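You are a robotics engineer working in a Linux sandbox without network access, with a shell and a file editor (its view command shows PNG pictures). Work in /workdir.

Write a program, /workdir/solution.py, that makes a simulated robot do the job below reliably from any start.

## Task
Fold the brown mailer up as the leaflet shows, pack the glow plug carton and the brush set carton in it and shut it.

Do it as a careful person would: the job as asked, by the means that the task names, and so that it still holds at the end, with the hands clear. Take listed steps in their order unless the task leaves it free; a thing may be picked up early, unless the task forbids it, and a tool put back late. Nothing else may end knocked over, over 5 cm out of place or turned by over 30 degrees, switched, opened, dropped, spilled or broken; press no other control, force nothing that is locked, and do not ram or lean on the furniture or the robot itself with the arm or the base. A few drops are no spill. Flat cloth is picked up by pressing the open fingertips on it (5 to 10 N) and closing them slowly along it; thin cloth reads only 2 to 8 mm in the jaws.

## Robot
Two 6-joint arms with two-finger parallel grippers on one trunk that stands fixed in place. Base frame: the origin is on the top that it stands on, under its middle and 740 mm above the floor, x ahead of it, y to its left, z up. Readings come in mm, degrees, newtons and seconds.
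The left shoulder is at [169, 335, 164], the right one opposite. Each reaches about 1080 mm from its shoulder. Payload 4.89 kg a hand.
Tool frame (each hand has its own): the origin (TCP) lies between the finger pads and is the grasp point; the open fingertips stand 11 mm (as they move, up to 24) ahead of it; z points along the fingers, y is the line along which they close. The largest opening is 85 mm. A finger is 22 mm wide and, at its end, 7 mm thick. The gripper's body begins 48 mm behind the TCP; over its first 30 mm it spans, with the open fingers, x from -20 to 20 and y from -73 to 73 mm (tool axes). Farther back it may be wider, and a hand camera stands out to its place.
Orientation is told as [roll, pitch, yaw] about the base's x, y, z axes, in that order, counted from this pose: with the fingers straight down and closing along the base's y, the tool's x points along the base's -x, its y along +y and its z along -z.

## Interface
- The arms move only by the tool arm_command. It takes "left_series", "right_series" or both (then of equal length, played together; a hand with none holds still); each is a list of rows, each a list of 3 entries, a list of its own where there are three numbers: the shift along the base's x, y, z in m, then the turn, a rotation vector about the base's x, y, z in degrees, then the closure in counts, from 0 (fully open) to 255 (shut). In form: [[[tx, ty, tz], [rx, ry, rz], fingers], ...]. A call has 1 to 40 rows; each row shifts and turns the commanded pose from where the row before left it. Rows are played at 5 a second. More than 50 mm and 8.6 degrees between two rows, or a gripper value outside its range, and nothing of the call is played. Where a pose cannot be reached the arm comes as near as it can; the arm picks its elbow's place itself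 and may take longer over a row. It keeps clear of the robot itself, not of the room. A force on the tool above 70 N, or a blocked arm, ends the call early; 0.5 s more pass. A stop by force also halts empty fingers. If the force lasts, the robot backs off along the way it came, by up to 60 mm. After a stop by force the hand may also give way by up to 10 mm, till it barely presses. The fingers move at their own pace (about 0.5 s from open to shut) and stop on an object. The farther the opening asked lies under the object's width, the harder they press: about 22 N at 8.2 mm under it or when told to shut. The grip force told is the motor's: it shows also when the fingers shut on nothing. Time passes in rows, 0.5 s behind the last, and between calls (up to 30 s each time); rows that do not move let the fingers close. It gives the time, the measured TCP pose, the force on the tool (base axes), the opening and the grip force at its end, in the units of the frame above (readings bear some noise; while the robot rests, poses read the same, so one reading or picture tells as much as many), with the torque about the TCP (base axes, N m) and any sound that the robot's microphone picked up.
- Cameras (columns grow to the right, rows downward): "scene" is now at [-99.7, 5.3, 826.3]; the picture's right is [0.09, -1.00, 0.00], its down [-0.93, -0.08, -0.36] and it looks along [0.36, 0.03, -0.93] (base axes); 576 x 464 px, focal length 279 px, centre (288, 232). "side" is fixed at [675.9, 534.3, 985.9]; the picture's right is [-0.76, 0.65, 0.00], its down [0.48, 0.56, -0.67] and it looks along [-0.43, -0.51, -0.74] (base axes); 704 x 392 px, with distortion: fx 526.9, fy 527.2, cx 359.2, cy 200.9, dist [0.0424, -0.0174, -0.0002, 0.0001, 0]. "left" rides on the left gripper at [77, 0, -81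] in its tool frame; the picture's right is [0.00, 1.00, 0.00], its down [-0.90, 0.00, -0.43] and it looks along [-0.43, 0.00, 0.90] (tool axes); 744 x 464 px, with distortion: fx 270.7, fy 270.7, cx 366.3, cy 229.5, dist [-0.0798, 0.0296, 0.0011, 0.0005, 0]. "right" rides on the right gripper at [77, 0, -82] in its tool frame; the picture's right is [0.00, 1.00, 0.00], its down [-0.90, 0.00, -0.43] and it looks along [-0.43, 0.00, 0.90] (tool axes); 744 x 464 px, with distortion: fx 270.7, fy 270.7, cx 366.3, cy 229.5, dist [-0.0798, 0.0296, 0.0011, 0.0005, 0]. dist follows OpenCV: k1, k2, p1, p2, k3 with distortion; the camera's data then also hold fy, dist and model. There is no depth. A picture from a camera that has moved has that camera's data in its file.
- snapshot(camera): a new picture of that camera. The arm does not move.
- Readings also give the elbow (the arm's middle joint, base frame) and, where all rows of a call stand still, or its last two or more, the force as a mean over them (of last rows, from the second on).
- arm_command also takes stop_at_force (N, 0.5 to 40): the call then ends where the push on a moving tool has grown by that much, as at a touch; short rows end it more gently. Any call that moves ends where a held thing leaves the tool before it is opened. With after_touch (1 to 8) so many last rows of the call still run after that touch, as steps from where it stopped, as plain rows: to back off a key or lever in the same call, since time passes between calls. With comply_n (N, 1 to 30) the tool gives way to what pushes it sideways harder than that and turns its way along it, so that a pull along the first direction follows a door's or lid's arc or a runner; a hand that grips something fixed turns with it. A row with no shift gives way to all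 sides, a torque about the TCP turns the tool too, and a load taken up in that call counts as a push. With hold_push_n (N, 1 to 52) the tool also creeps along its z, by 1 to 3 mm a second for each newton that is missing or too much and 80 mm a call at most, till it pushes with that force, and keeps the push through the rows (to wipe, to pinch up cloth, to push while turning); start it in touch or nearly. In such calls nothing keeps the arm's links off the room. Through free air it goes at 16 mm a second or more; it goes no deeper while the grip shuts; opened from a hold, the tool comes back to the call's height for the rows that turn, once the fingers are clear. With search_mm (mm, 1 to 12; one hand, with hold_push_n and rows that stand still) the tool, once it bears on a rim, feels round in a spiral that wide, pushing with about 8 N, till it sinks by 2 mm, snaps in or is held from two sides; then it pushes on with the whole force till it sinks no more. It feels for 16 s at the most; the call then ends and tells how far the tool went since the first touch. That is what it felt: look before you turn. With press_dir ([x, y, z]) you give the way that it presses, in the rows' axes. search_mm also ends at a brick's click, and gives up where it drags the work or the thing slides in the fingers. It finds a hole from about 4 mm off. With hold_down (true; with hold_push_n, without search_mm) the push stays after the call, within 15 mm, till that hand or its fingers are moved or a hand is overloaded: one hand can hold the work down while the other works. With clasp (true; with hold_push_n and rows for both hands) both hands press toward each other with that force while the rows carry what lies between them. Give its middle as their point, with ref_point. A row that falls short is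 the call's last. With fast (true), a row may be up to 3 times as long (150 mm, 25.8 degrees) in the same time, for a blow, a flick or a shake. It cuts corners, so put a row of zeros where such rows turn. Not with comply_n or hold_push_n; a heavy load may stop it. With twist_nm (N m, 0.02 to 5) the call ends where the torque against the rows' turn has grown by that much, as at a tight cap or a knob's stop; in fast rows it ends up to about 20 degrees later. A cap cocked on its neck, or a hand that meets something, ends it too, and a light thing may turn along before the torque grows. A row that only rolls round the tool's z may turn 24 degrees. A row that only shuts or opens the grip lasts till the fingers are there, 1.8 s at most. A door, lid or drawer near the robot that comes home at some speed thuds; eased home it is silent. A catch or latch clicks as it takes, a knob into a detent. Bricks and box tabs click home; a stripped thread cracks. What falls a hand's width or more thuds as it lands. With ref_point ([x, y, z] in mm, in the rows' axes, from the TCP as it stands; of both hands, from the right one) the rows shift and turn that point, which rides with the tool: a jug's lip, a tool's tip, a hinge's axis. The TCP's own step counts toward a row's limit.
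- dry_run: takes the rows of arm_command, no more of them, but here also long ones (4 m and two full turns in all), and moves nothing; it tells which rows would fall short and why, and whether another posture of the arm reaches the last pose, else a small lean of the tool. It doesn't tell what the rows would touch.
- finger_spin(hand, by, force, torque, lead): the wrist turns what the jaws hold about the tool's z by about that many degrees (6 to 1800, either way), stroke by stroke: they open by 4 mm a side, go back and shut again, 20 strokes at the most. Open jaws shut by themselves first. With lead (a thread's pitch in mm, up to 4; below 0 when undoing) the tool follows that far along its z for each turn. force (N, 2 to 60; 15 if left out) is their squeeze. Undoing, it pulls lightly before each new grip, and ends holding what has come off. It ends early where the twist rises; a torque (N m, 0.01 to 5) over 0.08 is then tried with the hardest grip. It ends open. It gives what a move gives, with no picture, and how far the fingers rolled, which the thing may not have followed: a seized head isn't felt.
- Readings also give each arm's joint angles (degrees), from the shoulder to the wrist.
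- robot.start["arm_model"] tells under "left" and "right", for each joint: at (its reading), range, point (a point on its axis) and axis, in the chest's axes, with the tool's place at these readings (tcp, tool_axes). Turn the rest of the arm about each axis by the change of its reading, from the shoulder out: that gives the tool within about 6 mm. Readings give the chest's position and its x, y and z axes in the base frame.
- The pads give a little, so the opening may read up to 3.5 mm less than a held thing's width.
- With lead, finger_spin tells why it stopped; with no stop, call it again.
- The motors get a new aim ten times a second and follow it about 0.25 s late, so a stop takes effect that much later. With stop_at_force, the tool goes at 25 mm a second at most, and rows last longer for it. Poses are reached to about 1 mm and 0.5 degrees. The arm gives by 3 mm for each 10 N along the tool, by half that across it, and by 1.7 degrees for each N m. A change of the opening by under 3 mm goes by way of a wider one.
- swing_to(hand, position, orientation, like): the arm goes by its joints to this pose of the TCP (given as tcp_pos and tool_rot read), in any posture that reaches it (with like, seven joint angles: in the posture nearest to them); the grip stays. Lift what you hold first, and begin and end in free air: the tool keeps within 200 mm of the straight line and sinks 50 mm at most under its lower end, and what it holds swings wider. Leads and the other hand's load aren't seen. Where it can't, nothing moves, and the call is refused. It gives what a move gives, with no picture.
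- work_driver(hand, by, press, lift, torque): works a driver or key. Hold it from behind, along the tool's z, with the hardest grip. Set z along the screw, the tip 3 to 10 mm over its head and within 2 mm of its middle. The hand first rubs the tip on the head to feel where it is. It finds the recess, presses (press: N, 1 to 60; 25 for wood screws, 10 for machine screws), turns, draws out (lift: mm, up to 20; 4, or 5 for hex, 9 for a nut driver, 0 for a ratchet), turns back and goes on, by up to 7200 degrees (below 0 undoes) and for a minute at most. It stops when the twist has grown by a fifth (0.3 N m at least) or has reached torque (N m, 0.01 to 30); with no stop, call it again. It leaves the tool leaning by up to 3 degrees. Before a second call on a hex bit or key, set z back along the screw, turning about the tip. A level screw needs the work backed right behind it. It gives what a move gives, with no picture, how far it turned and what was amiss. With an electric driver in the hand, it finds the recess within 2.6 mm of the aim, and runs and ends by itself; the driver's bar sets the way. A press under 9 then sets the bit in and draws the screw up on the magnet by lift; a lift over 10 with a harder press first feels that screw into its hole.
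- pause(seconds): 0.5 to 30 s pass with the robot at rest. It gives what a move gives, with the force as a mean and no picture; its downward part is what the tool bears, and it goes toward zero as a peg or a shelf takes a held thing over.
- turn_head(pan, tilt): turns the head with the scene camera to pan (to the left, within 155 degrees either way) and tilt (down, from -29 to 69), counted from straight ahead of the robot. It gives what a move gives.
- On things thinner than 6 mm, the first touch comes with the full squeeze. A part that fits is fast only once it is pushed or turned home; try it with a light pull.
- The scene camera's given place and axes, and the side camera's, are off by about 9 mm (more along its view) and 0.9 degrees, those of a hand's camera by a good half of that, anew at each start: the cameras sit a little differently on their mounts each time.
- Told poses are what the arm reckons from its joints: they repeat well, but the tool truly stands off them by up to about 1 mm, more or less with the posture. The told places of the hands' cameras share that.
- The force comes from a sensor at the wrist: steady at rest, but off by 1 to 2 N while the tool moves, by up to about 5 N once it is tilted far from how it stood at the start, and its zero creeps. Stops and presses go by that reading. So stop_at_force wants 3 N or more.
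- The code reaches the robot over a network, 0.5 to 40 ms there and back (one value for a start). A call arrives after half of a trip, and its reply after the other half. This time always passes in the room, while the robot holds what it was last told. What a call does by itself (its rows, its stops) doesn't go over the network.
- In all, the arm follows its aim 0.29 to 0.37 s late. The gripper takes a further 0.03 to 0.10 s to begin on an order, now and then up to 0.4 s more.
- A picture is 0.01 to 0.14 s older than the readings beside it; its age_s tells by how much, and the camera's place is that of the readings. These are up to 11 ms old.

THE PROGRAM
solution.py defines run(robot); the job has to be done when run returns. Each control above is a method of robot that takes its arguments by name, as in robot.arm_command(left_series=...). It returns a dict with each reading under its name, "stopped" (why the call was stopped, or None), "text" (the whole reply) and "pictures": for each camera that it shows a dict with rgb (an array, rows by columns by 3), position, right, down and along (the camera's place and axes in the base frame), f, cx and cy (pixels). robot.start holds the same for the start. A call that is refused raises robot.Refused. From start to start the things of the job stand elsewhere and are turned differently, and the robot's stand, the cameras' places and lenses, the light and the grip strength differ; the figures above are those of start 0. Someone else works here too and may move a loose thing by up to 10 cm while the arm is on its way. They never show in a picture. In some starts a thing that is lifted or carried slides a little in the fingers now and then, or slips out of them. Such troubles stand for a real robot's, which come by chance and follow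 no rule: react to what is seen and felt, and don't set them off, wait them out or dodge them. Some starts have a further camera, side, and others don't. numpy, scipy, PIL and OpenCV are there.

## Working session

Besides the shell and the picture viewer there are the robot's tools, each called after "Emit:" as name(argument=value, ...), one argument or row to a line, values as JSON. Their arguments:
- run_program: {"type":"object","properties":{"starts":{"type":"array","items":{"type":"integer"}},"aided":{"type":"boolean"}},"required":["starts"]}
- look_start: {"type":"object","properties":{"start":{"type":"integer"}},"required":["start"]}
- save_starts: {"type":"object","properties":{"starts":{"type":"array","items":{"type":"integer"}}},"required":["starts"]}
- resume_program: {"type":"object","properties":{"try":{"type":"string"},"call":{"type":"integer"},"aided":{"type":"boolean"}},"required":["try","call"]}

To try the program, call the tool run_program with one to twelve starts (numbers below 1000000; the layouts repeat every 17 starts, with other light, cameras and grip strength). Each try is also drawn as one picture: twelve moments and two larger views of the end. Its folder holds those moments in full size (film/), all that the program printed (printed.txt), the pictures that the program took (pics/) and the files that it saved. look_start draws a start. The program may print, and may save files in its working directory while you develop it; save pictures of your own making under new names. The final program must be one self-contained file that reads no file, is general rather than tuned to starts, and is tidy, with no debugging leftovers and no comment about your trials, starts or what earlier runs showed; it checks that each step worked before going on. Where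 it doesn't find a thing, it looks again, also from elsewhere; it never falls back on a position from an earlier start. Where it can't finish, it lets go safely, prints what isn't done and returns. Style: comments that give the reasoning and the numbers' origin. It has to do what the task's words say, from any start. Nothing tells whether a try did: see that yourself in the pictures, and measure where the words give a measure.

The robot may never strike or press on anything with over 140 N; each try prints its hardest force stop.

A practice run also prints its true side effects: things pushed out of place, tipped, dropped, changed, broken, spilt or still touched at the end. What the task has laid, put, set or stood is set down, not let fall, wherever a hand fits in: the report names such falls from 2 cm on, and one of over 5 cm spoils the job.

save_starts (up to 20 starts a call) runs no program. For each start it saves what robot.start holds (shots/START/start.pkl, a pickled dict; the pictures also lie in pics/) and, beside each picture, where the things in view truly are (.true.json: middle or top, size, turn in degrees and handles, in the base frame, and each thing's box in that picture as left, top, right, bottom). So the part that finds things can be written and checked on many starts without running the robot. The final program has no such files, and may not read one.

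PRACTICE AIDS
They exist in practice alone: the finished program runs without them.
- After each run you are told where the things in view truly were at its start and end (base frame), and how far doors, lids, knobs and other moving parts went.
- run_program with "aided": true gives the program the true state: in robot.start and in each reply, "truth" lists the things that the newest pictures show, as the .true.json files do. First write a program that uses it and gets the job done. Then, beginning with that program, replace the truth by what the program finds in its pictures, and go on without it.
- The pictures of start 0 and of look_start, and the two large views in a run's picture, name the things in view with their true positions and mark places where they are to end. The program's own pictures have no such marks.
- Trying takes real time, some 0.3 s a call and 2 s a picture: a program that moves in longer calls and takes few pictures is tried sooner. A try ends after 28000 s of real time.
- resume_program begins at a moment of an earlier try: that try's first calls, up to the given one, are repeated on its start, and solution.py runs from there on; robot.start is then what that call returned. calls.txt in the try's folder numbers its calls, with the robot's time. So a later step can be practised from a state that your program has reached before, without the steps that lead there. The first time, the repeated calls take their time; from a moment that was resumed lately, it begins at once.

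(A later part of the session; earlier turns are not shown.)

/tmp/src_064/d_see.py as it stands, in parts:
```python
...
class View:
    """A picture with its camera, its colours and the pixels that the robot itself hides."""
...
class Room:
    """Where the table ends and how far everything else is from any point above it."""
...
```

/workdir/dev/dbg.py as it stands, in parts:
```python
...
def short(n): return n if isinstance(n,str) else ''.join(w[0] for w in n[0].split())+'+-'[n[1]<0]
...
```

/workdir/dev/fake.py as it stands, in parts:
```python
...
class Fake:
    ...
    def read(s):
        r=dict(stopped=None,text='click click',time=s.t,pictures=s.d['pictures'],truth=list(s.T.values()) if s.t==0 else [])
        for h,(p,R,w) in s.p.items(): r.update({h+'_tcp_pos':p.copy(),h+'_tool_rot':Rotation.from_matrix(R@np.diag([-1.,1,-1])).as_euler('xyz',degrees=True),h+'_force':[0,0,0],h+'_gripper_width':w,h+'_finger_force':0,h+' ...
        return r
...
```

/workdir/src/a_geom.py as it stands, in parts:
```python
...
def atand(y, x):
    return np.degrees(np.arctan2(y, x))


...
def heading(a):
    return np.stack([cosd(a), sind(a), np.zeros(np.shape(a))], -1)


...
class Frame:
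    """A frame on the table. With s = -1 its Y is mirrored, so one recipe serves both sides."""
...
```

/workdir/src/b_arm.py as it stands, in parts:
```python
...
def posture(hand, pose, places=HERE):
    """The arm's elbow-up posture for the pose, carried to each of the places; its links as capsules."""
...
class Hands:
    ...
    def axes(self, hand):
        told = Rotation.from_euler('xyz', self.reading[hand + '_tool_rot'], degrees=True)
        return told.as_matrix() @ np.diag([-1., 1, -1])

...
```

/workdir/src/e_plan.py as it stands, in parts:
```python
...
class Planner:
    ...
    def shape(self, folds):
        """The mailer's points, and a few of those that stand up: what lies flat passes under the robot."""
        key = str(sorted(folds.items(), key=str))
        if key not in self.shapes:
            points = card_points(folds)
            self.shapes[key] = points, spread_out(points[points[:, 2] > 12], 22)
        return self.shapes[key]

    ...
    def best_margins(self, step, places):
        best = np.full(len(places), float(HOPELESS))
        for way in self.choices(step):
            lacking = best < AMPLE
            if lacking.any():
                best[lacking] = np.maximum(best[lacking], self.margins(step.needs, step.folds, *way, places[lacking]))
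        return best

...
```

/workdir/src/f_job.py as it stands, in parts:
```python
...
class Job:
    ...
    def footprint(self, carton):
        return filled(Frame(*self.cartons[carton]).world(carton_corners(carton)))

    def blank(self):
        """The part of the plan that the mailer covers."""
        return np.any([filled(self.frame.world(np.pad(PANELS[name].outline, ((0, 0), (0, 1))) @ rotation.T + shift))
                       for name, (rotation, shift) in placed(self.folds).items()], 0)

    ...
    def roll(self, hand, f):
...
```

```bash
cd /workdir; cat src/f_job.py; cat dev/dbg.py dev/tail.sh dev/m.py; cat solution.py
```

```text
# ---------------------------------------------------------------- the job

RAISED, SQUARE = 13, 83


class Job:
    def __init__(self, robot):
        self.robot, self.hands = robot, Hands(robot)
        self.frame, self.planner, self.cartons = None, None, {}
        self.folds = dict.fromkeys(('front', 'back', 'lid', 'tuck'), 0)

    # ------------------------------------------------------------ looking

    def view(self, camera):
        picture = self.robot.snapshot(camera=camera)['pictures'][camera]
        links = [posture(hand, self.hands.pose(hand)).links for hand in HANDS] + [MAST]
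        return View(camera, picture, [np.concatenate([part[i][0] if i < 2 else part[i] for part in links]) for i in range(3)])

    def look(self):
        views = [self.view(camera) for camera in ('scene', *HANDS)]
        self.robot.keep(views, self.folds, self.frame)
        self.frame = self.robot.f
        for name in self.folds:
            if name in self.robot.folds:
                self.folds[name] = round(self.robot.folds[name])
        for carton in CARTONS:
            t = self.robot.truth.get(carton.name)
            if t:
                self.cartons[carton] = vec(*t['centre'][:2], t['yaw'])

    def footprint(self, carton):
        return filled(Frame(*self.cartons[carton]).world(carton_corners(carton)))

    def blank(self):
        """The part of the plan that the mailer covers."""
        return np.any([filled(self.frame.world(np.pad(PANELS[name].outline, ((0, 0), (0, 1))) @ rotation.T + shift))
                       for name, (rotation, shift) in placed(self.folds).items()], 0)

    def arrange(self, handled=None):
        """Tell the planner what is in the way: of the mailer, or else of the carton that is handled."""
        self.planner.room.arrange([self.footprint(carton) for carton in self.cartons if carton != handled],
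                                  handled and self.blank())

    def survey(self):
        self.robot.turn_head(pan=0, tilt=69)
        views = [self.view('scene')]
        for hand in HANDS:
            here = self.hands.pose(hand)
            self.hands.move(hand, here._replace(tcp=vec(*here.tcp[:2], 380)))
        for hand in sorted(HANDS, key=lambda h: -SIGN[h] * self.hands.pose(h).tcp[1]):
            self.hands.move(hand, raised(rest_pose(hand), 80), rest_pose(hand))
        views += [self.view(camera) for camera in ('scene', *HANDS)]
        self.frame = self.robot.f
        self.cartons = {c: vec(*self.robot.truth[c.name]['centre'][:2], self.robot.truth[c.name]['yaw']) for c in CARTONS}
        self.planner = Planner(Room(views, np.any([self.blank()] + [self.footprint(c) for c in self.cartons], 0)))
        for hand in HANDS:
            self.travel(hand, second_view(hand, self.frame.world((60, 0, 0))), (310, 380))
            views.append(self.view(hand))
            self.retire(hand)
        self.robot.keep(views, self.folds, self.frame)

    # ------------------------------------------------------------ getting about

    def travel(self, hand, pose, heights=(275, 350, 440)):
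        hands = self.hands
        hands.settle(hand)
        points = self.frame.world(card_points(self.folds))
        routes = self.planner.routes(hand, hands.pose(hand), pose, hands.pose(OTHER[hand]), points[points[:, 2] > 12], heights)
        way = next((way for way in routes if hands.can(hand, *way)), None)
        if way:
            hands.move(hand, *way)
        if norm(hands.pose(hand).tcp - pose.tcp) > 6:
            raise Trouble(f'the {hand} arm finds no way to where it should go')

    def retire(self, hand, pose=None):
        pose = pose or rest_pose(hand)
        if norm(self.hands.pose(hand).tcp - pose.tcp) > 10:
            self.travel(hand, pose)

    def hold(self, hand, pose, force):
        """The arm gives by 1 mm for 3 N, so it goes on pressing while the other works."""
        self.travel(hand, withdrawn(pose, 100))
        self.hands.move(hand, withdrawn(pose, 15), *[raised(pose, z) for z in steps(4, -force / 3, 1.5)])

    def let_go(self, hand):
        self.hands.move(hand, withdrawn(self.hands.pose(hand), 100))
        self.retire(hand)

    def clear_hands(self):
        """After a mishap: open the fingers, draw back along them and go to rest."""
        hands = self.hands
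        for hand in sorted(HANDS, key=lambda hand: abs(hands.force(hand)[2])):
            hands.settle(hand)
            pose = hands.pose(hand)
            if pose.tcp[2] < 240:
                pose = pose._replace(w=max(hands.width(hand) + 12, 30) if hands.width(hand) > 1 else 0)
                hands.move(hand, pose, withdrawn(pose, 90), step=20)
        for hand in (*HANDS, HANDS[0]):
            with contextlib.suppress(Trouble):
                self.retire(hand)

    def prepare(self, step, then=None):
        """Slide the mailer to a fit place for the step, if need be. Returns the way to do it."""
        for _ in range(4):
            step = step._replace(folds=dict(self.folds))
            way = self.planner.ways(step, self.frame)[0]
            if way.margin >= ENOUGH:
                break
            panel, handle = ('front', front_handle_needs) if self.folds['front'] > RAISED else ('tuck', tuck_handle_needs)
            slide = slope(panel, self.folds) > RAISED and self.planner.slide(handle, step, then, self.frame)
            if not slide:
                break
            self.trying = (handle, *slide[0][1:])
            self.slide(panel, *slide)
            self.look()
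        print(step.needs.__name__, way, self.frame.place)
        self.trying = (step.needs, *way[1:])
        if way.margin < -3:
            raise Trouble('no place was found where the arms can do the next step')
        return way.hand, self.frame.side(way.s), way.option

    def pinch(self, hand, way):
        """Close on a panel. Returns by how much the fingers were held off, which later poses must add."""
        hands = self.hands
        self.travel(hand, way[0])
        hands.move(hand, *way[1:], way[-1], step=20)
        if not 1.5 < hands.width(hand) < 9:
            raise Trouble('the fingers did not close on the card')
        return hands.pose(hand).tcp - way[-1].tcp

    def release(self, hand):
        free = self.hands.aim[hand]._replace(w=30)
        self.hands.move(hand, free, free, withdrawn(free, 70), step=25)

    def slide(self, panel, grip, places):
        hands, hand = self.hands, grip.hand
        print('slide', grip, np.array(places).round().tolist())

        def way(place):
            return catch_way(Frame(*place, grip.s), panel, self.folds, *grip.option)
        lift = max(0, self.pinch(hand, way(places[0]))[2])
        path = [place for a, b in zip(places, places[1:]) for place in between(a, b, int(effort(a, b) / 22) + 2)[1:]]
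        hands.move(hand, *[raised(way(place)[-1], lift + 1) for place in (places[0], *path)], step=30)
        hands.move(hand, raised(way(places[-1])[-1], lift))
        self.release(hand)
        self.frame = Frame(*places[-1])
        self.retire(hand)

    # ------------------------------------------------------------ the cartons

    def reach(self, hand, idle, poses):
        """Bring the hand to the first of these low poses, if it can go through them all."""
        try:
            self.retire(OTHER[hand], idle)
            self.travel(hand, poses[0], (150, 90, 275, 350))
        except Trouble:
            return False
        return self.hands.can(hand, *poses[1:])

    def pick(self, carton, suits):
        """Take the carton up with a grasp that suits, first shoving it to where that can be done."""
        hands = self.hands
        for _ in range(6):
            self.arrange(carton)
            place = self.cartons[carton]
            grasps, worth = self.planner.grasps(carton, place[None])
            fit = (grasps[i] for i in np.argsort(-worth[:, 0]) if worth[i, 0] > 0 and suits(grasps[i]))
            for grasp in itertools.islice(fit, 3):
                pose = carton_grasp(Frame(*place), carton, grasp.cam, grasp.lean)
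                print('grasp', carton.name, place, grasp.hand, grasp.idle.tcp, grasp[2:], worth.max())
                if self.reach(grasp.hand, grasp.idle, [raised(pose, 45), pose]):
                    hands.move(grasp.hand, raised(pose, 20), pose, step=25)
                    hands.grip(grasp.hand, 0)
                    if abs(hands.width(grasp.hand) - carton.size[1] + 1) < 5:
                        return grasp
                    hands.move(grasp.hand, pose, raised(pose, 45))
                    break
            else:
                hand, _, poses = next((nudge for nudge in self.planner.nudges(carton, place)[:5] if self.reach(*nudge)), (None,) * 3)
                if not hand:
                    break
                print('nudge', carton.name, place, hand, poses[2].tcp - poses[1].tcp)
                hands.move(hand, *poses[1:], step=15)
                self.retire(hand)
            self.look()
        raise Trouble(f'the {carton.name} could not be picked up')

    def park(self, carton):
        """Put the carton out of the blank's way, where it is easily picked up again."""
        hands = self.hands
        self.arrange(carton)
        while aloofness(self.cartons[carton]) < 0 or self.planner.grasps(carton, self.cartons[carton][None])[1].max() < 10:
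            grasp = self.pick(carton, lambda grasp: self.planner.parking(carton, grasp) is not None)
            hand, spot = grasp.hand, self.planner.parking(carton, grasp)
            print('park', spot)
            down = carton_grasp(Frame(*spot), carton, grasp.cam, grasp.lean, shut=True)
            self.travel(hand, raised(down, 26), (55, 130))
            hands.move(hand, raised(down, 0.5), step=13)
            hands.grip(hand, carton.size[1] + 24)
            hands.move(hand, raised(hands.pose(hand), 45))
            self.cartons[carton] = spot
            self.retire(hand)
            self.retire(OTHER[hand])
            self.look()
            self.arrange(carton)

    # ------------------------------------------------------------ the walls

    def lift_edge(self, panel, needs, then=None, top=80):
        """Press a fingertip's side against the card's edge and take it up by friction."""
        hands, length = self.hands, EDGE[panel]
        hand, f, (y, cam) = self.prepare(Step(needs, None), then)
        first = max(0, slope(panel, self.folds) - 2)

        def at(u, a=first):
            return edge_pose(f, panel, y, cam, u, a)
        outward = at(1).tcp - at(0).tcp
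        # The table's friction (a third of the load) alone would let the blank creep, so the holding
        # hand also draws it towards the push.
        self.hold(OTHER[hand], edge_hold(f, panel, y), 34)
        pressed = hands.aim[OTHER[hand]]
        hands.move(OTHER[hand], pressed._replace(tcp=pressed.tcp + 2.5 * outward * vec(1, 1, 0)), step=1)
        self.travel(hand, raised(at(length + 8), 100))
        free = hands.weigh(hand, raised(at(length + 8), 12))
        if (hands.weigh(hand, at(length + 8), step=4) - free)[2] > 7:
            raise Trouble(f'the fingers came down on the {panel} instead of beside it')
        u = length - 3.5
        for _ in range(6):
            push = (hands.weigh(hand, at(u), step=5) - free) @ outward
            if push > 10:
                break
            u -= min((12.5 - push) / 2.8, 3)
        else:
            raise Trouble(f'the edge of the {panel} was not felt')
        u += (push - 13) / 2.8
        hands.move(hand, *[at(u - 1.5 * a / top, 0.96 * a) for a in (3, 7, 12, 18, *steps(25, top, 7.5)) if a > first])
        hands.wait(2)
        hands.move(hand, at(length + 8, top - 12), at(length + 20, 48), raised(at(length + 20, 48), 40), step=20)
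        self.folds[panel] = 38
        self.retire(hand)
        self.let_go(OTHER[hand])

    def sweep(self, hand, there, back):
        self.travel(hand, there[0])
        self.hands.move(hand, there[1])
        self.hands.move(hand, *there[2:], step=25)
        self.hands.wait(DWELL)
        self.robot.snapshot(camera='scene')
        self.hands.move(hand, *back, step=30)

    def square_front(self, then):
        hand, f, (holding_cam, cam) = self.prepare(Step(front_needs, None), then)
        self.hold(OTHER[hand], corner_hold(f, holding_cam), 32)
        self.sweep(hand, *front_sweep(f, cam))
        self.folds['front'] = STANDING['front']
        self.retire(hand)
        self.let_go(OTHER[hand])

    def square_back(self):
        """The tuck is the handle by which lid and back wall are drawn up, till a finger can get behind them."""
        hands = self.hands
        hand, f, (y, cam) = self.prepare(Step(back_needs, None), Step(side_needs, STANDING))
        self.hold(OTHER[hand], flap_hold(f, y), 32)
        if self.folds['back'] < 50:
            way = catch_way(f, 'tuck', self.folds, 0, cam)
            r = 24 + 1.5 - self.pinch(hand, way) @ tool_axes(way[-1].cam, way[-1].lean)[:, 2]
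            first = self.folds['back'] + 0.6 * self.folds['lid']
            hands.move(hand, *[carry_pose(f, a, cam, r) for a in steps(first, 115, 7.5)])
            hands.wait(3)
            self.robot.snapshot(camera='scene')
            hands.move(hand, *[carry_pose(f, a, cam, r) for a in steps(107, 64, 9)])
            self.release(hand)
            self.robot.snapshot(camera='scene')
            self.folds.update(back=62, lid=0, tuck=STANDING['tuck'])
        self.sweep(hand, *back_sweep(f, cam))
        self.folds['back'] = STANDING['back']
        self.retire(hand)
        self.let_go(OTHER[hand])

    def first_edge(self):
        """The flat blank has no handle yet: it is shoved until one of its two ends can be lifted."""
        edges = [Step(needs, dict(self.folds)) for needs in (front_edge_needs, tuck_edge_needs)]
        for _ in range(5):
            front, tuck = (self.planner.ways(step, self.frame)[0].margin for step in edges)
            push = max(tuck, front) < ENOUGH and self.planner.push(self.frame, edges)
            if not push:
                break
            hand, way = push
            print('push', hand, self.frame.local(way[2].tcp), way[3].tcp - way[2].tcp)
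            self.travel(hand, way[0])
            self.hands.move(hand, *way[1:], raised(way[-1], 40), step=12)
            self.retire(hand)
            self.look()
        self.lift_edge(*(('tuck', tuck_edge_needs) if tuck >= min(front, ENOUGH) else ('front', front_edge_needs)))

    def next_wall(self):
        """Do what the front and back walls still lack; False if they stand."""
        front, tuck = slope('front', self.folds), slope('tuck', self.folds)
        if max(front, tuck) <= RAISED:
            self.first_edge()
        elif front <= RAISED:
            self.lift_edge('front', front_edge_needs, Step(front_needs, {**self.folds, 'front': 38}))
        elif front < SQUARE:
            self.square_front(Step(tuck_edge_needs if tuck <= RAISED else back_needs, {**self.folds, 'front': 88}))
        elif tuck <= RAISED:
            self.lift_edge('tuck', tuck_edge_needs, Step(back_needs, {**self.folds, 'tuck': 38}))
        elif self.folds['back'] < SQUARE:
            self.square_back()
        else:
            return False
        return True

    def persist(self, advance, tries):
        """Go on with a stage until it has nothing left to do, looking after every move."""
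        for _ in range(tries):
            self.trying = None
            try:
                if not advance():
                    return
                self.planner.barred = []
            except Trouble as trouble:
                print('mishap:', trouble)
                self.planner.barred.append(self.trying)
                self.clear_hands()
            self.look()
        raise Trouble('too many attempts failed')

    # ------------------------------------------------------------ the sides

    def close_side(self, sides):
        hands = self.hands
        hand, f, _ = self.prepare(Step(side_needs, None, sides))
        holder, way = OTHER[hand], clamp_way(f)
        self.travel(holder, way[0])
        hands.move(holder, *way[1:], step=25)
        hands.grip(holder, 0)
        hands.move(holder, clamp_pose(f, 8), clamp_pose(f, -2), step=4)
        for ear in EARS:
            self.sweep(hand, *ear_sweep(f, ear))
            self.folds[ear, f.s] = 90
        self.roll(hand, f)
        self.folds.update({(name, f.s): 90 for name in FLAP})
        self.sweep(hand, *wing_sweep(f))
        self.folds['wing', f.s] = 90
        self.retire(hand)
        hands.move(holder, clamp_pose(f, 8), *way[::-1], step=25)
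        self.retire(holder)
        self.look()
        return f.s

    def roll(self, hand, f):
        hands, holder = self.hands, OTHER[hand]
        enter, rise, tip, home = roll_way(f)
        hands.move(holder, clamp_pose(f, 8), clamp_pose(f, 8, 0, 8), step=4, swing=2)
        self.robot.snapshot(camera='scene')
        self.travel(hand, enter[0])
        hands.move(hand, *enter[1:], step=20)
        hands.move(holder, clamp_pose(f, 8), clamp_pose(f, -4), step=4, swing=2)
        hands.move(hand, *rise, step=20)
        hands.move(hand, *tip, step=10)
        self.robot.snapshot(camera='scene')
        hands.heard = ''
        hands.move(hand, *home[:3], step=10, swing=5)
        hands.move(hand, *home[3:], step=1.5)
        self.robot.snapshot(camera='scene')
        for z, step in ((12, 4), (6, 2), (1, 2)):
            hands.move(hand, lock_pose(f, z, 0), step=step)
        print('clicks', hands.heard.count('click'))
        hands.move(hand, lock_pose(f, 16, 0), lock_pose(f, 16, 30), lock_pose(f, 45, 30, 15), lock_pose(f, 100, 30, 6))
        if hands.heard.count('click') < 2:
            self.robot.snapshot(camera='scene')
            raise Trouble('no click')
"""development harness: loads src/*.py into one namespace and adds logging / truth"""
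import glob,re,time
for _f in sorted(glob.glob('/workdir/src/*.py')): exec(compile(open(_f).read(),_f,'exec'))
np.set_printoptions(precision=1,suppress=True,linewidth=200)
TN={'front wall':'front','back wall':'back','lid':'lid','tuck flap':'tuck'}
for _n,_s in (('left',1),('right',-1)):
    for _a,_b in (('front ear','front ear'),('back ear','back ear'),('lid wing','wing'),('outer wall','outer'),('wall top','top'),('inner wall','inner')): TN[_n+' '+_a]=(_b,_s)
def short(n): return n if isinstance(n,str) else ''.join(w[0] for w in n[0].split())+'+-'[n[1]<0]
def extra(text): return ' | '.join(l for l in text.split('\n') if not l.startswith(('time','left_','right_','chest','head pan','left joint','right joint','truth','stops so')))[:170]
class Spy:
    def __init__(s,robot):
        s.robot=robot; s.start=robot.start; s.Refused=robot.Refused; s.n=0; s.log=open('log.txt','w'); s.truth={}; s.f=Frame(0,0,0); s.folds={}; s.take(robot.start); s.show=False; s.hands=None
    def take(s,r):
        s.new={}
        for t in r.get('truth',[]) or []:
            n=t['name'].replace('brown mailer ',''); s.truth[n]=t
            if n in TN: s.folds[TN[n]]=s.new[TN[n]]=t['now']
            if n=='brown mailer': s.f=Frame(*t['centre'][:2],t['yaw']+90); s.new['pose']=t
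    def say(s,line,show=False):
        print(line,file=s.log,flush=True)
        if show or s.show: print(line)
    def arm_command(s,**kw):
        r=s.robot.arm_command(**kw); s.n+=1; ex=extra(r['text']).replace('; the commanded pose is now the measured one','')
        for h in HANDS:
            if h+'_series' in kw:
                H=Hands.__new__(Hands); H.reading=r; H.opening={h:0}; F=s.f.side(1)
                s.say(f"#{s.n} {r['time']:.0f}s {h[0]}{len(kw[h+'_series'])} tip{F.local(H.fingertips(h))} F{H.force(h)@F.axes} w{H.width(h)} oF{H.force(OTHER[h])@F.axes} el{r[h+'_joint angles'][3]:.0f} j7 {r[h+'_joint angles'][6]:.0f} {ex}",bool(ex) and 'left the tool' not in ex and 'as much as was asked' not in ex)
        return r
    def snapshot(s,camera):
        r=s.robot.snapshot(camera=camera); s.n+=1; s.take(r); t=s.new.pop('pose',None)
        s.say(f"#{s.n} {camera} "+' '.join(f'{short(k)}={v:.0f}' for k,v in s.new.items() if abs(v)>1.5)+(f" at{t['centre']} {t['yaw']+90:.0f} tilt{t['tilt']}" if t else ''),s.loud)
        return r
    loud=False
    def keep(s,views,folds,frame):
        import pickle
        cart={k:(*t['centre'],t['yaw']) for k,t in s.truth.items() if 'carton' in k and 'goal' not in k}
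        pickle.dump(dict(views=[(v.name,v.picture,v.links) for v in views],folds=dict(s.folds),place=s.f.place,belief=(dict(folds),frame.place),cartons=cart),open(f'look{s.n:03d}.pkl','wb'))
        s.say(f"#{s.n} look "+' '.join(f'{short(k)}={v:.0f}' for k,v in s.folds.items() if abs(v)>2.5)+f' at{s.f.place}',True)
    def __getattr__(s,name):
        def call(**kw):
            r=getattr(s.robot,name)(**kw); s.n+=1; s.say(f"#{s.n} {name} "+(r["text"][-150:] if "would fall" in r["text"] else "ok") if name=="dry_run" else f"#{s.n} {name} {kw}"); return r
        return call

def rows_of(last,path):
    rows=[]
    for pose in path:
        change = tool_axes(pose.cam, pose.lean) @ tool_axes(last.cam, last.lean).T
        rows.append([((pose.tcp - last.tcp) / 1000).tolist(), Rotation.from_matrix(change).as_rotvec(degrees=True).tolist(), int(round(255 * (1 - pose.w / 85.2)))])
        last=pose
    return rows
#!/bin/bash
# usage: tail.sh run start lines
tail -n ${3:-20} /workdir/runs/$1_start$2/log.txt | cut -c1-220
"""montage of pictures: m.py out crop(x0,y0,x1,y1) scale cols files..."""
import sys,numpy as np
from PIL import Image,ImageDraw
crop=tuple(map(int,sys.argv[1].split(','))); sc=float(sys.argv[2]); cols=int(sys.argv[3]); ims=[]
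for f in sys.argv[4:]:
    im=Image.open(f).convert('RGB').crop(crop); im=im.resize((int(im.width*sc),int(im.height*sc)),Image.LANCZOS); ImageDraw.Draw(im).text((3,3),f.split('/')[-1],fill=(255,255,0)); ims.append(np.array(im))
while len(ims)%cols: ims.append(ims[0]*0)
Image.fromarray(np.vstack([np.hstack(ims[i:i+cols]) for i in range(0,len(ims),cols)])).save('/workdir/pics/t.png')
import sys; sys.path.insert(0,'/workdir/dev')
from dbg import *
def run(robot):
    robot=Spy(robot); j=Job(robot)
    try:
        j.survey()
        for c in CARTONS: j.park(c)
        j.arrange()
        j.persist(j.next_wall,8)
        s=j.close_side((1,-1)); j.close_side((-s,))
    except Trouble as e: print('TROUBLE',e)
```

```bash
cd /workdir; ls runs | tail -20; ls runs/070_start4 runs/070_start4/pics | head -80; nproc; free -g; cat shots/0/*.true.json | head -c 3000
```

```text
063_start4
064_start0
064_start12
064_start14
064_start4
065_start0
065_start12
065_start14
065_start4
066_start14
067_start14
068_start0
068_start12
068_start14
068_start4
069_start12
070_start0
070_start12
070_start14
070_start4
runs/070_start4:
calls.txt
film
film.png
log.txt
look019.pkl
look038.pkl
look057.pkl
look077.pkl
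look096.pkl
look107.pkl
look127.pkl
look155.pkl
look166.pkl
pics
printed.txt
solution.py

runs/070_start4/pics:
000_left.json
000_left.png
000_right.json
000_right.png
000_scene.json
000_scene.png
000_side.json
000_side.png
002_scene.json
002_scene.png
008_scene.json
008_scene.png
009_left.json
009_left.png
010_right.json
010_right.png
014_left.json
014_left.png
021_right.json
021_right.png
044_scene.json
044_scene.png
045_left.json
045_left.png
046_right.json
046_right.png
067_scene.json
067_scene.png
068_left.json
068_left.png
069_right.json
069_right.png
092_scene.json
092_scene.png
093_left.json
093_left.png
094_right.json
094_right.png
106_scene.json
106_scene.png
115_scene.json
115_scene.png
116_left.json
116_left.png
117_right.json
117_right.png
128_scene.json
128_scene.png
129_left.json
129_left.png
130_right.json
130_right.png
151_scene.json
151_scene.png
152_left.json
152_left.png
153_right.json
153_right.png
163_scene.json
163_scene.png
166_scene.json
2
               total        used        free      shared  buff/cache   available
Mem:               3           0           3           0           0           3
Swap:              0           0           0cat: 'shots/0/*.true.json': No such file or directory
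```

View /workdir/start0/pics/000_scene.png

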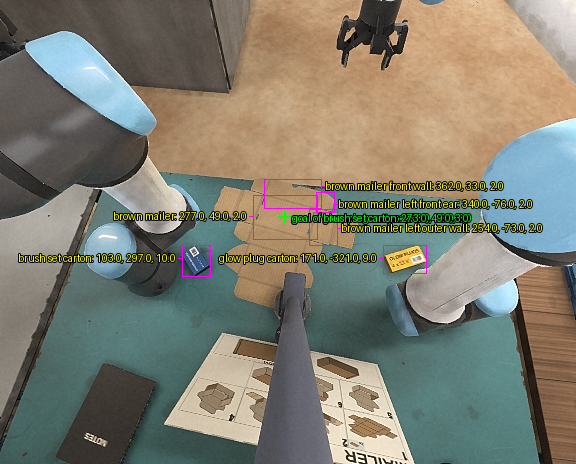

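```bash
cd /workdir; cat > dev/pk.py <<'EOF'
import sys; sys.path.insert(0,'/workdir/dev')
from dbg import *
import pickle
from PIL import Image
def load(p):
    d=pickle.load(open(p,'rb')); d['v']=[View(*v) for v in d['views']]; return d
def sheet(ims,cols,out='/workdir/pics/t.png'):
    H=max(i.shape[0] for i in ims); W=max(i.shape[1] for i in ims)
    ims=[np.pad(i,((0,H-i.shape[0]),(0,W-i.shape[1]),(0,0))) for i in ims]
    while len(ims)%cols: ims.append(ims[0]*0)
    Image.fromarray(np.vstack([np.hstack(ims[i:i+cols]) for i in range(0,len(ims),cols)])).save(out)
EOF
cat > /tmp/a.py <<'EOF'
exec(open('/workdir/dev/pk.py').read())
d=load('/workdir/runs/070_start4/look019.pkl')
sheet([v.rgb for v in d['v'][1:]],2)
for v in d['v']: print(v.name,v.position,v.axes[:,2].round(2))
print(d['place'],d['folds'],d['cartons'])
EOF
python3 /tmp/a.py; ls runs/068_*/look* runs/070_*/look* | wc -l; ls shots/0 shots/0/pics
```

```text
scene [-99.6  -0.1 826.1] [ 0.4 -0.  -0.9]
scene [-99.6  -0.1 826.1] [ 0.4 -0.  -0.9]
left [299.3 313.2 411.6] [-0.  -0.2 -1. ]
right [ 301.7 -314.5  410.4] [-0.   0.2 -1. ]
left [269.2 121.3 391.8] [-0.  -0.4 -0.9]
right [ 272.3 -131.8  392.4] [-0.   0.4 -0.9]
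[242.  14. 204.] {('inner', 1): 0.0, ('front ear', -1): -0.0, ('inner', -1): 0.0, ('top', 1): 0.0, ('top', -1): 0.0, ('back ear', 1): 0.0, ('outer', -1): -0.0, ('outer', 1): -0.0, ('wing', 1): 0.0, 'front': 0.0, ('front ear', 1): -0.0, ('back ear', -1): 0.0, 'back': -0.0, 'lid': -0.0} {'glow plug carton': (21.0, -252.0, 9.0, -81.0), 'brush set carton': (99.0, 272.0, 10.0, 163.0)}
97
shots/0:
pics
start.pkl

shots/0/pics:
000_left.json
000_left.png
000_left.true.json
000_right.json
000_right.png
000_right.true.json
000_scene.json
000_scene.png
000_scene.true.json
000_side.json
000_side.png
000_side.true.json
```

View /workdir/pics/t.png

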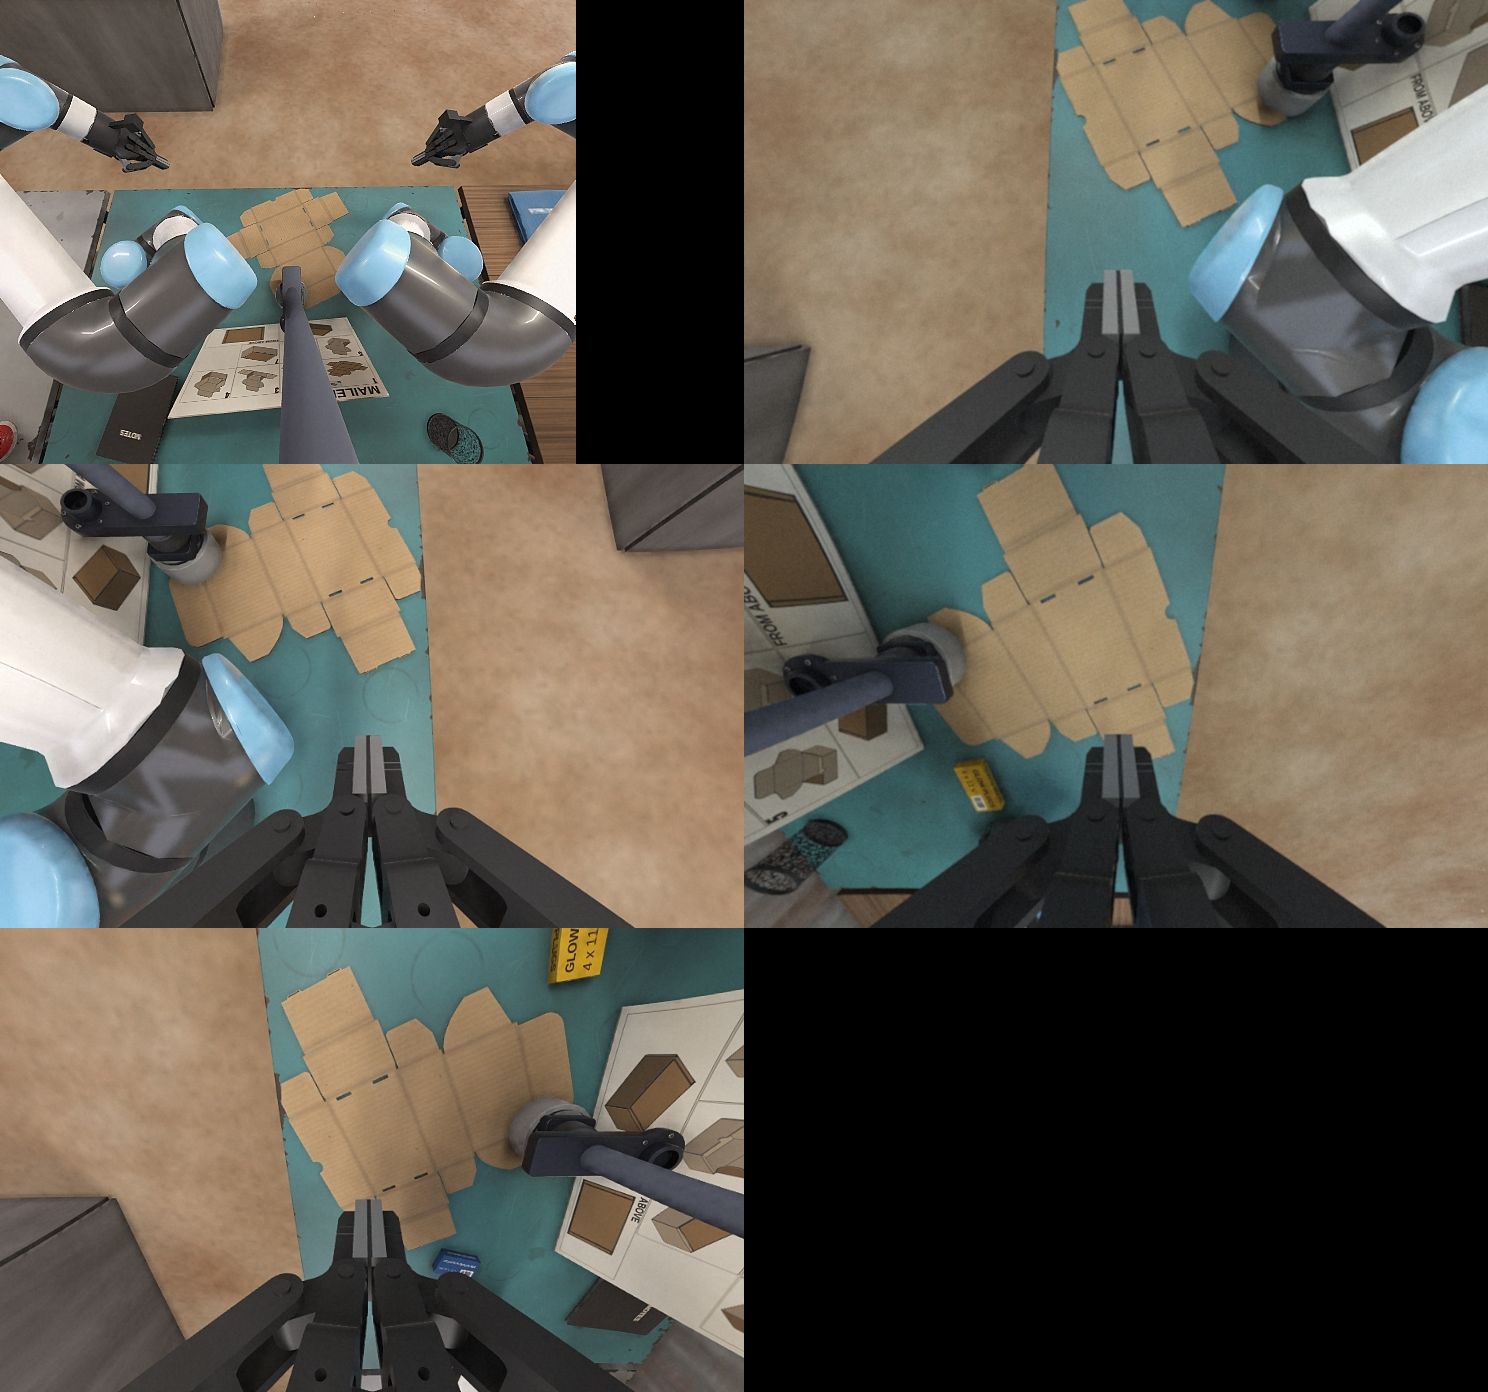

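```bash
cd /workdir; cp -r src /tmp/src_070; cat > /tmp/a.py <<'EOF'
exec(open('/workdir/dev/pk.py').read())
ims=[]
for p in ['070_start4/look127','070_start4/look166']:
    d=load(f'/workdir/runs/{p}.pkl'); print(d['place'],{short(k):v for k,v in d['folds'].items() if abs(v)>2})
    for v in d['v']:
        im=v.rgb.copy(); im[~v.masks['clear']]=im[~v.masks['clear']]//2+np.array([100,0,0],np.uint8)
        m=np.zeros_like(im); m[v.masks['card']]=(255,200,0); m[v.masks['mat']]=(0,120,120)
        x0=(v.rgb.shape[1]-500)//2
        ims.append(np.vstack([im[:330,x0:x0+500],m[:330,x0:x0+500]]))
sheet(ims,3)
EOF
python3 /tmp/a.py; ls runs/070_start14/look* runs/070_start12/look* runs/070_start0/look*
```

```text
[200. -53.  70.] {'fe-': -20.5, 'front': 87.7, 'fe+': -20.5, 'tuck': 40.3}
[252.   0.  50.] {'fe-': -20.5, 'be+': -12.4, 'front': 86.1, 'fe+': -20.5, 'be-': -12.4, 'back': 84.3, 'tuck': 15.6}
runs/070_start0/look019.pkl
runs/070_start0/look042.pkl
runs/070_start0/look061.pkl
runs/070_start0/look072.pkl
runs/070_start0/look091.pkl
runs/070_start0/look112.pkl
runs/070_start0/look132.pkl
runs/070_start0/look143.pkl
runs/070_start0/look169.pkl
runs/070_start0/look186.pkl
runs/070_start0/look203.pkl
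runs/070_start0/look214.pkl
runs/070_start0/look229.pkl
runs/070_start0/look239.pkl
runs/070_start0/look249.pkl
runs/070_start12/look019.pkl
runs/070_start12/look038.pkl
runs/070_start12/look058.pkl
runs/070_start12/look078.pkl
runs/070_start12/look101.pkl
runs/070_start12/look126.pkl
runs/070_start12/look149.pkl
runs/070_start12/look166.pkl
runs/070_start12/look191.pkl
runs/070_start12/look214.pkl
runs/070_start12/look239.pkl
runs/070_start14/look019.pkl
runs/070_start14/look039.pkl
runs/070_start14/look058.pkl
runs/070_start14/look066.pkl
runs/070_start14/look086.pkl
runs/070_start14/look097.pkl
runs/070_start14/look117.pkl
runs/070_start14/look136.pkl
runs/070_start14/look164.pkl
```

View /workdir/pics/t.png

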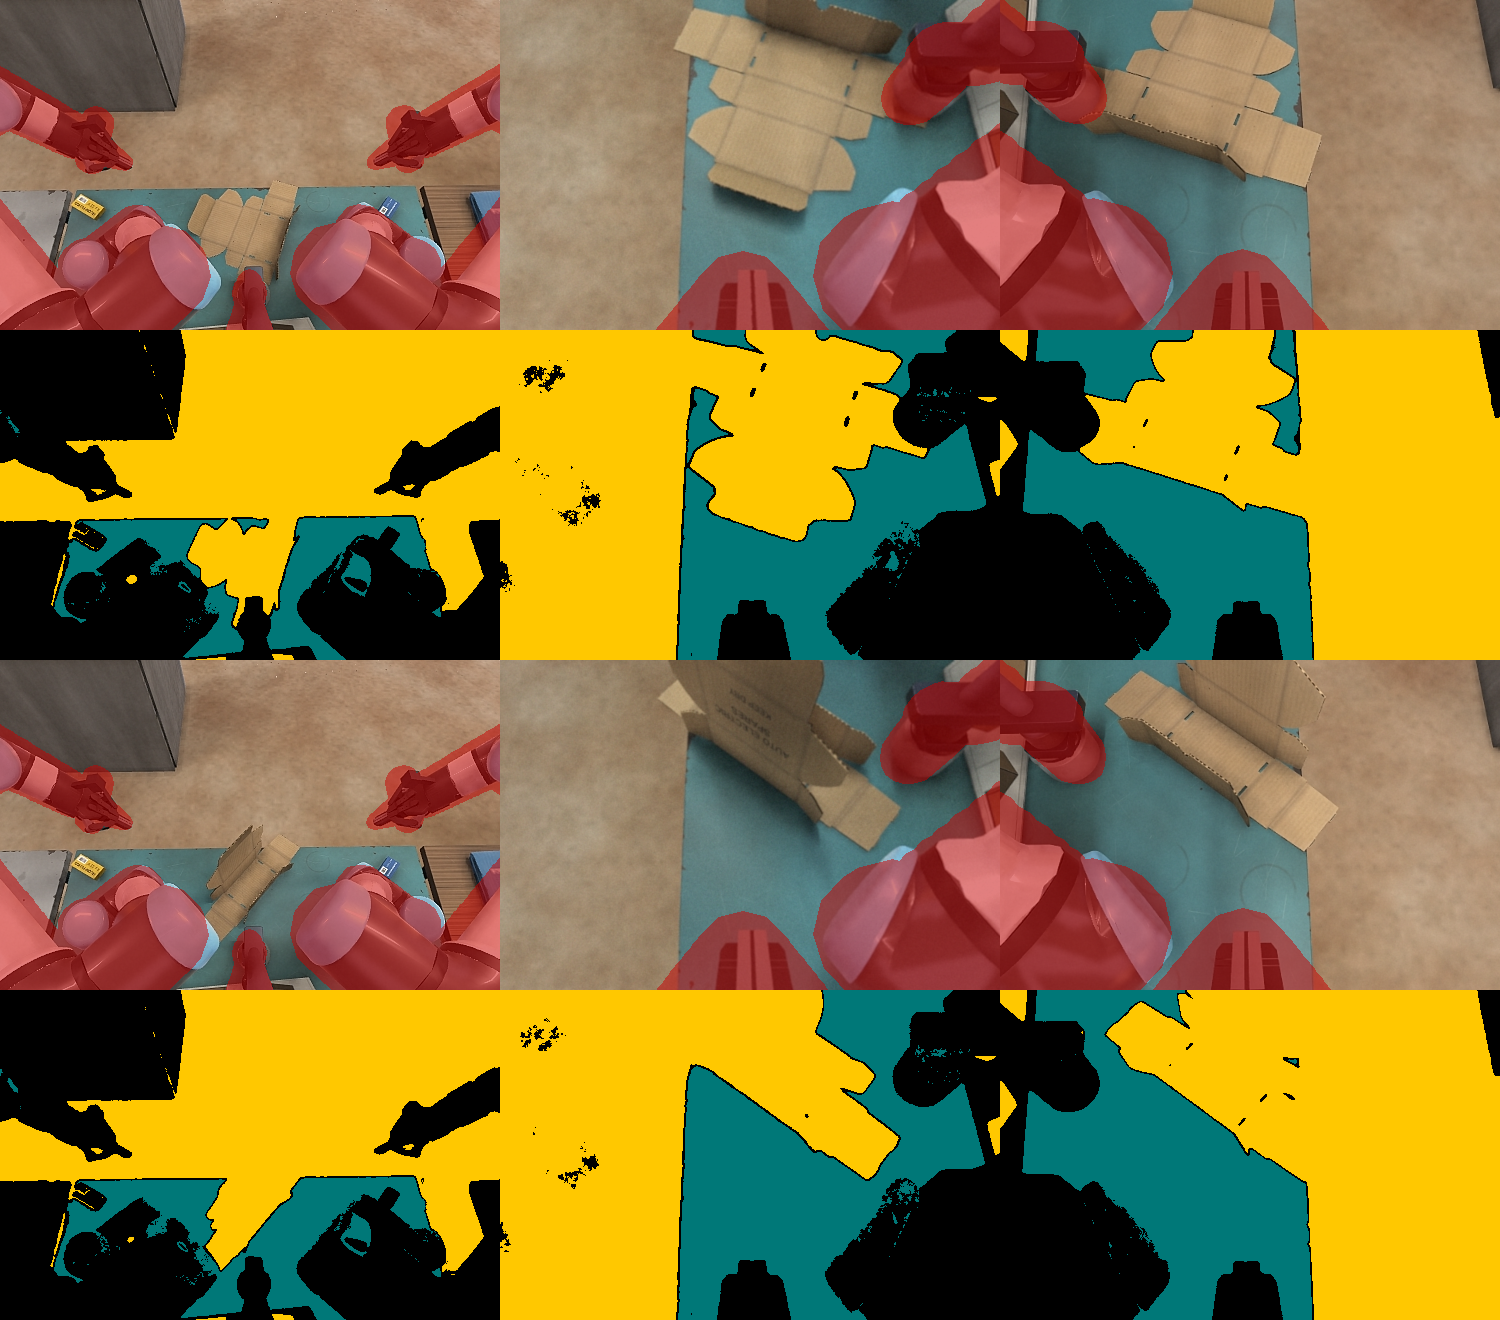

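```bash
cd /workdir; cat dev/chain.py | head -40; cat > /tmp/a.py <<'EOF'
exec(open('/workdir/dev/pk.py').read())
import dbg
d=load('/workdir/runs/070_start4/look019.pkl')
j=Job.__new__(Job); j.frame=Frame(*d['place']); j.folds={}
j.cartons={c:vec(*d['cartons'][c.name][:2],d['cartons'][c.name][3]) for c in CARTONS}
room=Room(d['v'][:4],np.any([j.blank()]+[j.footprint(c) for c in j.cartons],0)); P=Planner(room)
old=dbg.rest_pose
def new(x,y,z,l):
    def f(hand):
        a=atand(SIGN[hand]*y,x-220)
        return Pose(vec(x,SIGN[hand]*y,z),a+180,l*heading(a),0)
    return f
for name,fn in (('old',old),('400,310',new(400,310,330,50)),('370,330',new(370,330,330,50)),('430,330',new(430,330,340,52))):
    dbg.rest_pose=fn
    ps=[posture(h,fn(h)) for h in HANDS]
    print(name,[(p.pan.round(),p.elbow.round(),p.roll.round()) for p in ps])
    out=[]
    for needs,folds in ((front_edge_needs,{}),(tuck_edge_needs,{}),(front_handle_needs,{'front':38}),(tuck_handle_needs,{'tuck':38}),(front_needs,{'front':38}),(back_needs,{'front':88,'tuck':38}),(side_needs,STANDING),(front_handle_needs,STANDING)):
        m=P.best_margins(Step(needs,folds),PLACES); out.append(int((m>=8).sum()))
    print(out)
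EOF
time python3 /tmp/a.py
```

```text
import sys; sys.path.insert(0,'/workdir/dev')
from off import *
LID={'back':42,'tuck':35}
def chain(n,dx=None):
    r,f,T,v=room_of(n); P=Planner(r); folds={}; t0=time.time(); out=[f'{n}:']
    if dx is not None: f=Frame(*(f.place+dx))
    def prep(needs,handle,sides=(1,-1)):
        nonlocal f
        for i in range(3):
            w=P.ways(needs,folds,f,sides)[0]
            if w.margin>=ENOUGH: break
            m=P.slide(handle,needs,folds,f,sides)
            if not m: break
            g,pl=m; f=Frame(*pl[-1]); b=min(P.margins(handle,folds,*g[1:],between(a,c,20)).min() for a,c in zip(pl,pl[1:]))
            out.append(f'>{g.hand[0]}{len(pl)-1}({b:.0f})'+str(f.place.round().astype(int)).replace('  ',' '))
        w=P.ways(needs,folds,f,sides)[0]; out.append(f'{needs.__name__[:-6]}{w.s:+d}{w.hand[0]}={w.margin:.0f}'+('!!!' if w.margin<3 else '')); return w
    for i in range(4):
        a,b=P.ways(front_edge_needs,{},f)[0],P.ways(tuck_edge_needs,{},f)[0]
        if max(a.margin,b.margin)>=ENOUGH: break
        h,way=P.push(f,(front_edge_needs,tuck_edge_needs)); sp=f.local(way[2].tcp); f=Frame(*shoved(f,sp*vec(1,1,0),way[3].tcp-way[2].tcp)); out.append(f'push {h[0]} {sp[:2].round()} {f.place.round()}')
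    if b.margin>=ENOUGH:
        prep(tuck_edge_needs,None); folds.update(LID); prep(front_edge_needs,tuck_grip_needs); folds['front']=45
    else:
        prep(front_edge_needs,None); folds['front']=45; prep(tuck_edge_needs,front_grip_needs); folds.update(LID)
    prep(back_needs,front_grip_needs); folds['back']=88
    prep(front_needs,front_grip_needs); folds['front']=88
    sides=[1,-1]
    while sides:
        w=prep(side_needs,front_grip_needs,sides); sides.remove(w.s); folds.update({(k,w.s):90 for k in EARS+FLAP+('wing',)})
    prep(shut_needs,front_grip_needs)
    print(' '.join(out),f'{time.time()-t0:.0f}s',flush=True)
if __name__=='__main__':
    for n in (list(map(int,sys.argv[1:])) or ORDER): chain(n)
old [(array([45.]), array([122.]), array([40.])), (array([-45.]), array([122.]), array([40.]))]
[5624, 4728, 6568, 6300, 3674, 1846, 759, 9355]
400,310 [(array([25.]), array([101.]), array([24.])), (array([-25.]), array([101.]), array([24.]))]
[5625, 4817, 6880, 6716, 3725, 1872, 759, 9571]
370,330 [(array([31.]), array([106.]), array([24.])), (array([-31.]), array([106.]), array([24.]))]
[5620, 4812, 6909, 6731, 3719, 1872, 759, 9500]
430,330 [(array([25.]), array([94.]), array([22.])), (array([-25.]), array([94.]), array([22.]))]
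[5625, 4817, 6912, 6804, 3723, 1872, 759, 9557]
real	7m32.735s
user	6m38.243s
sys	0m53.506s
```

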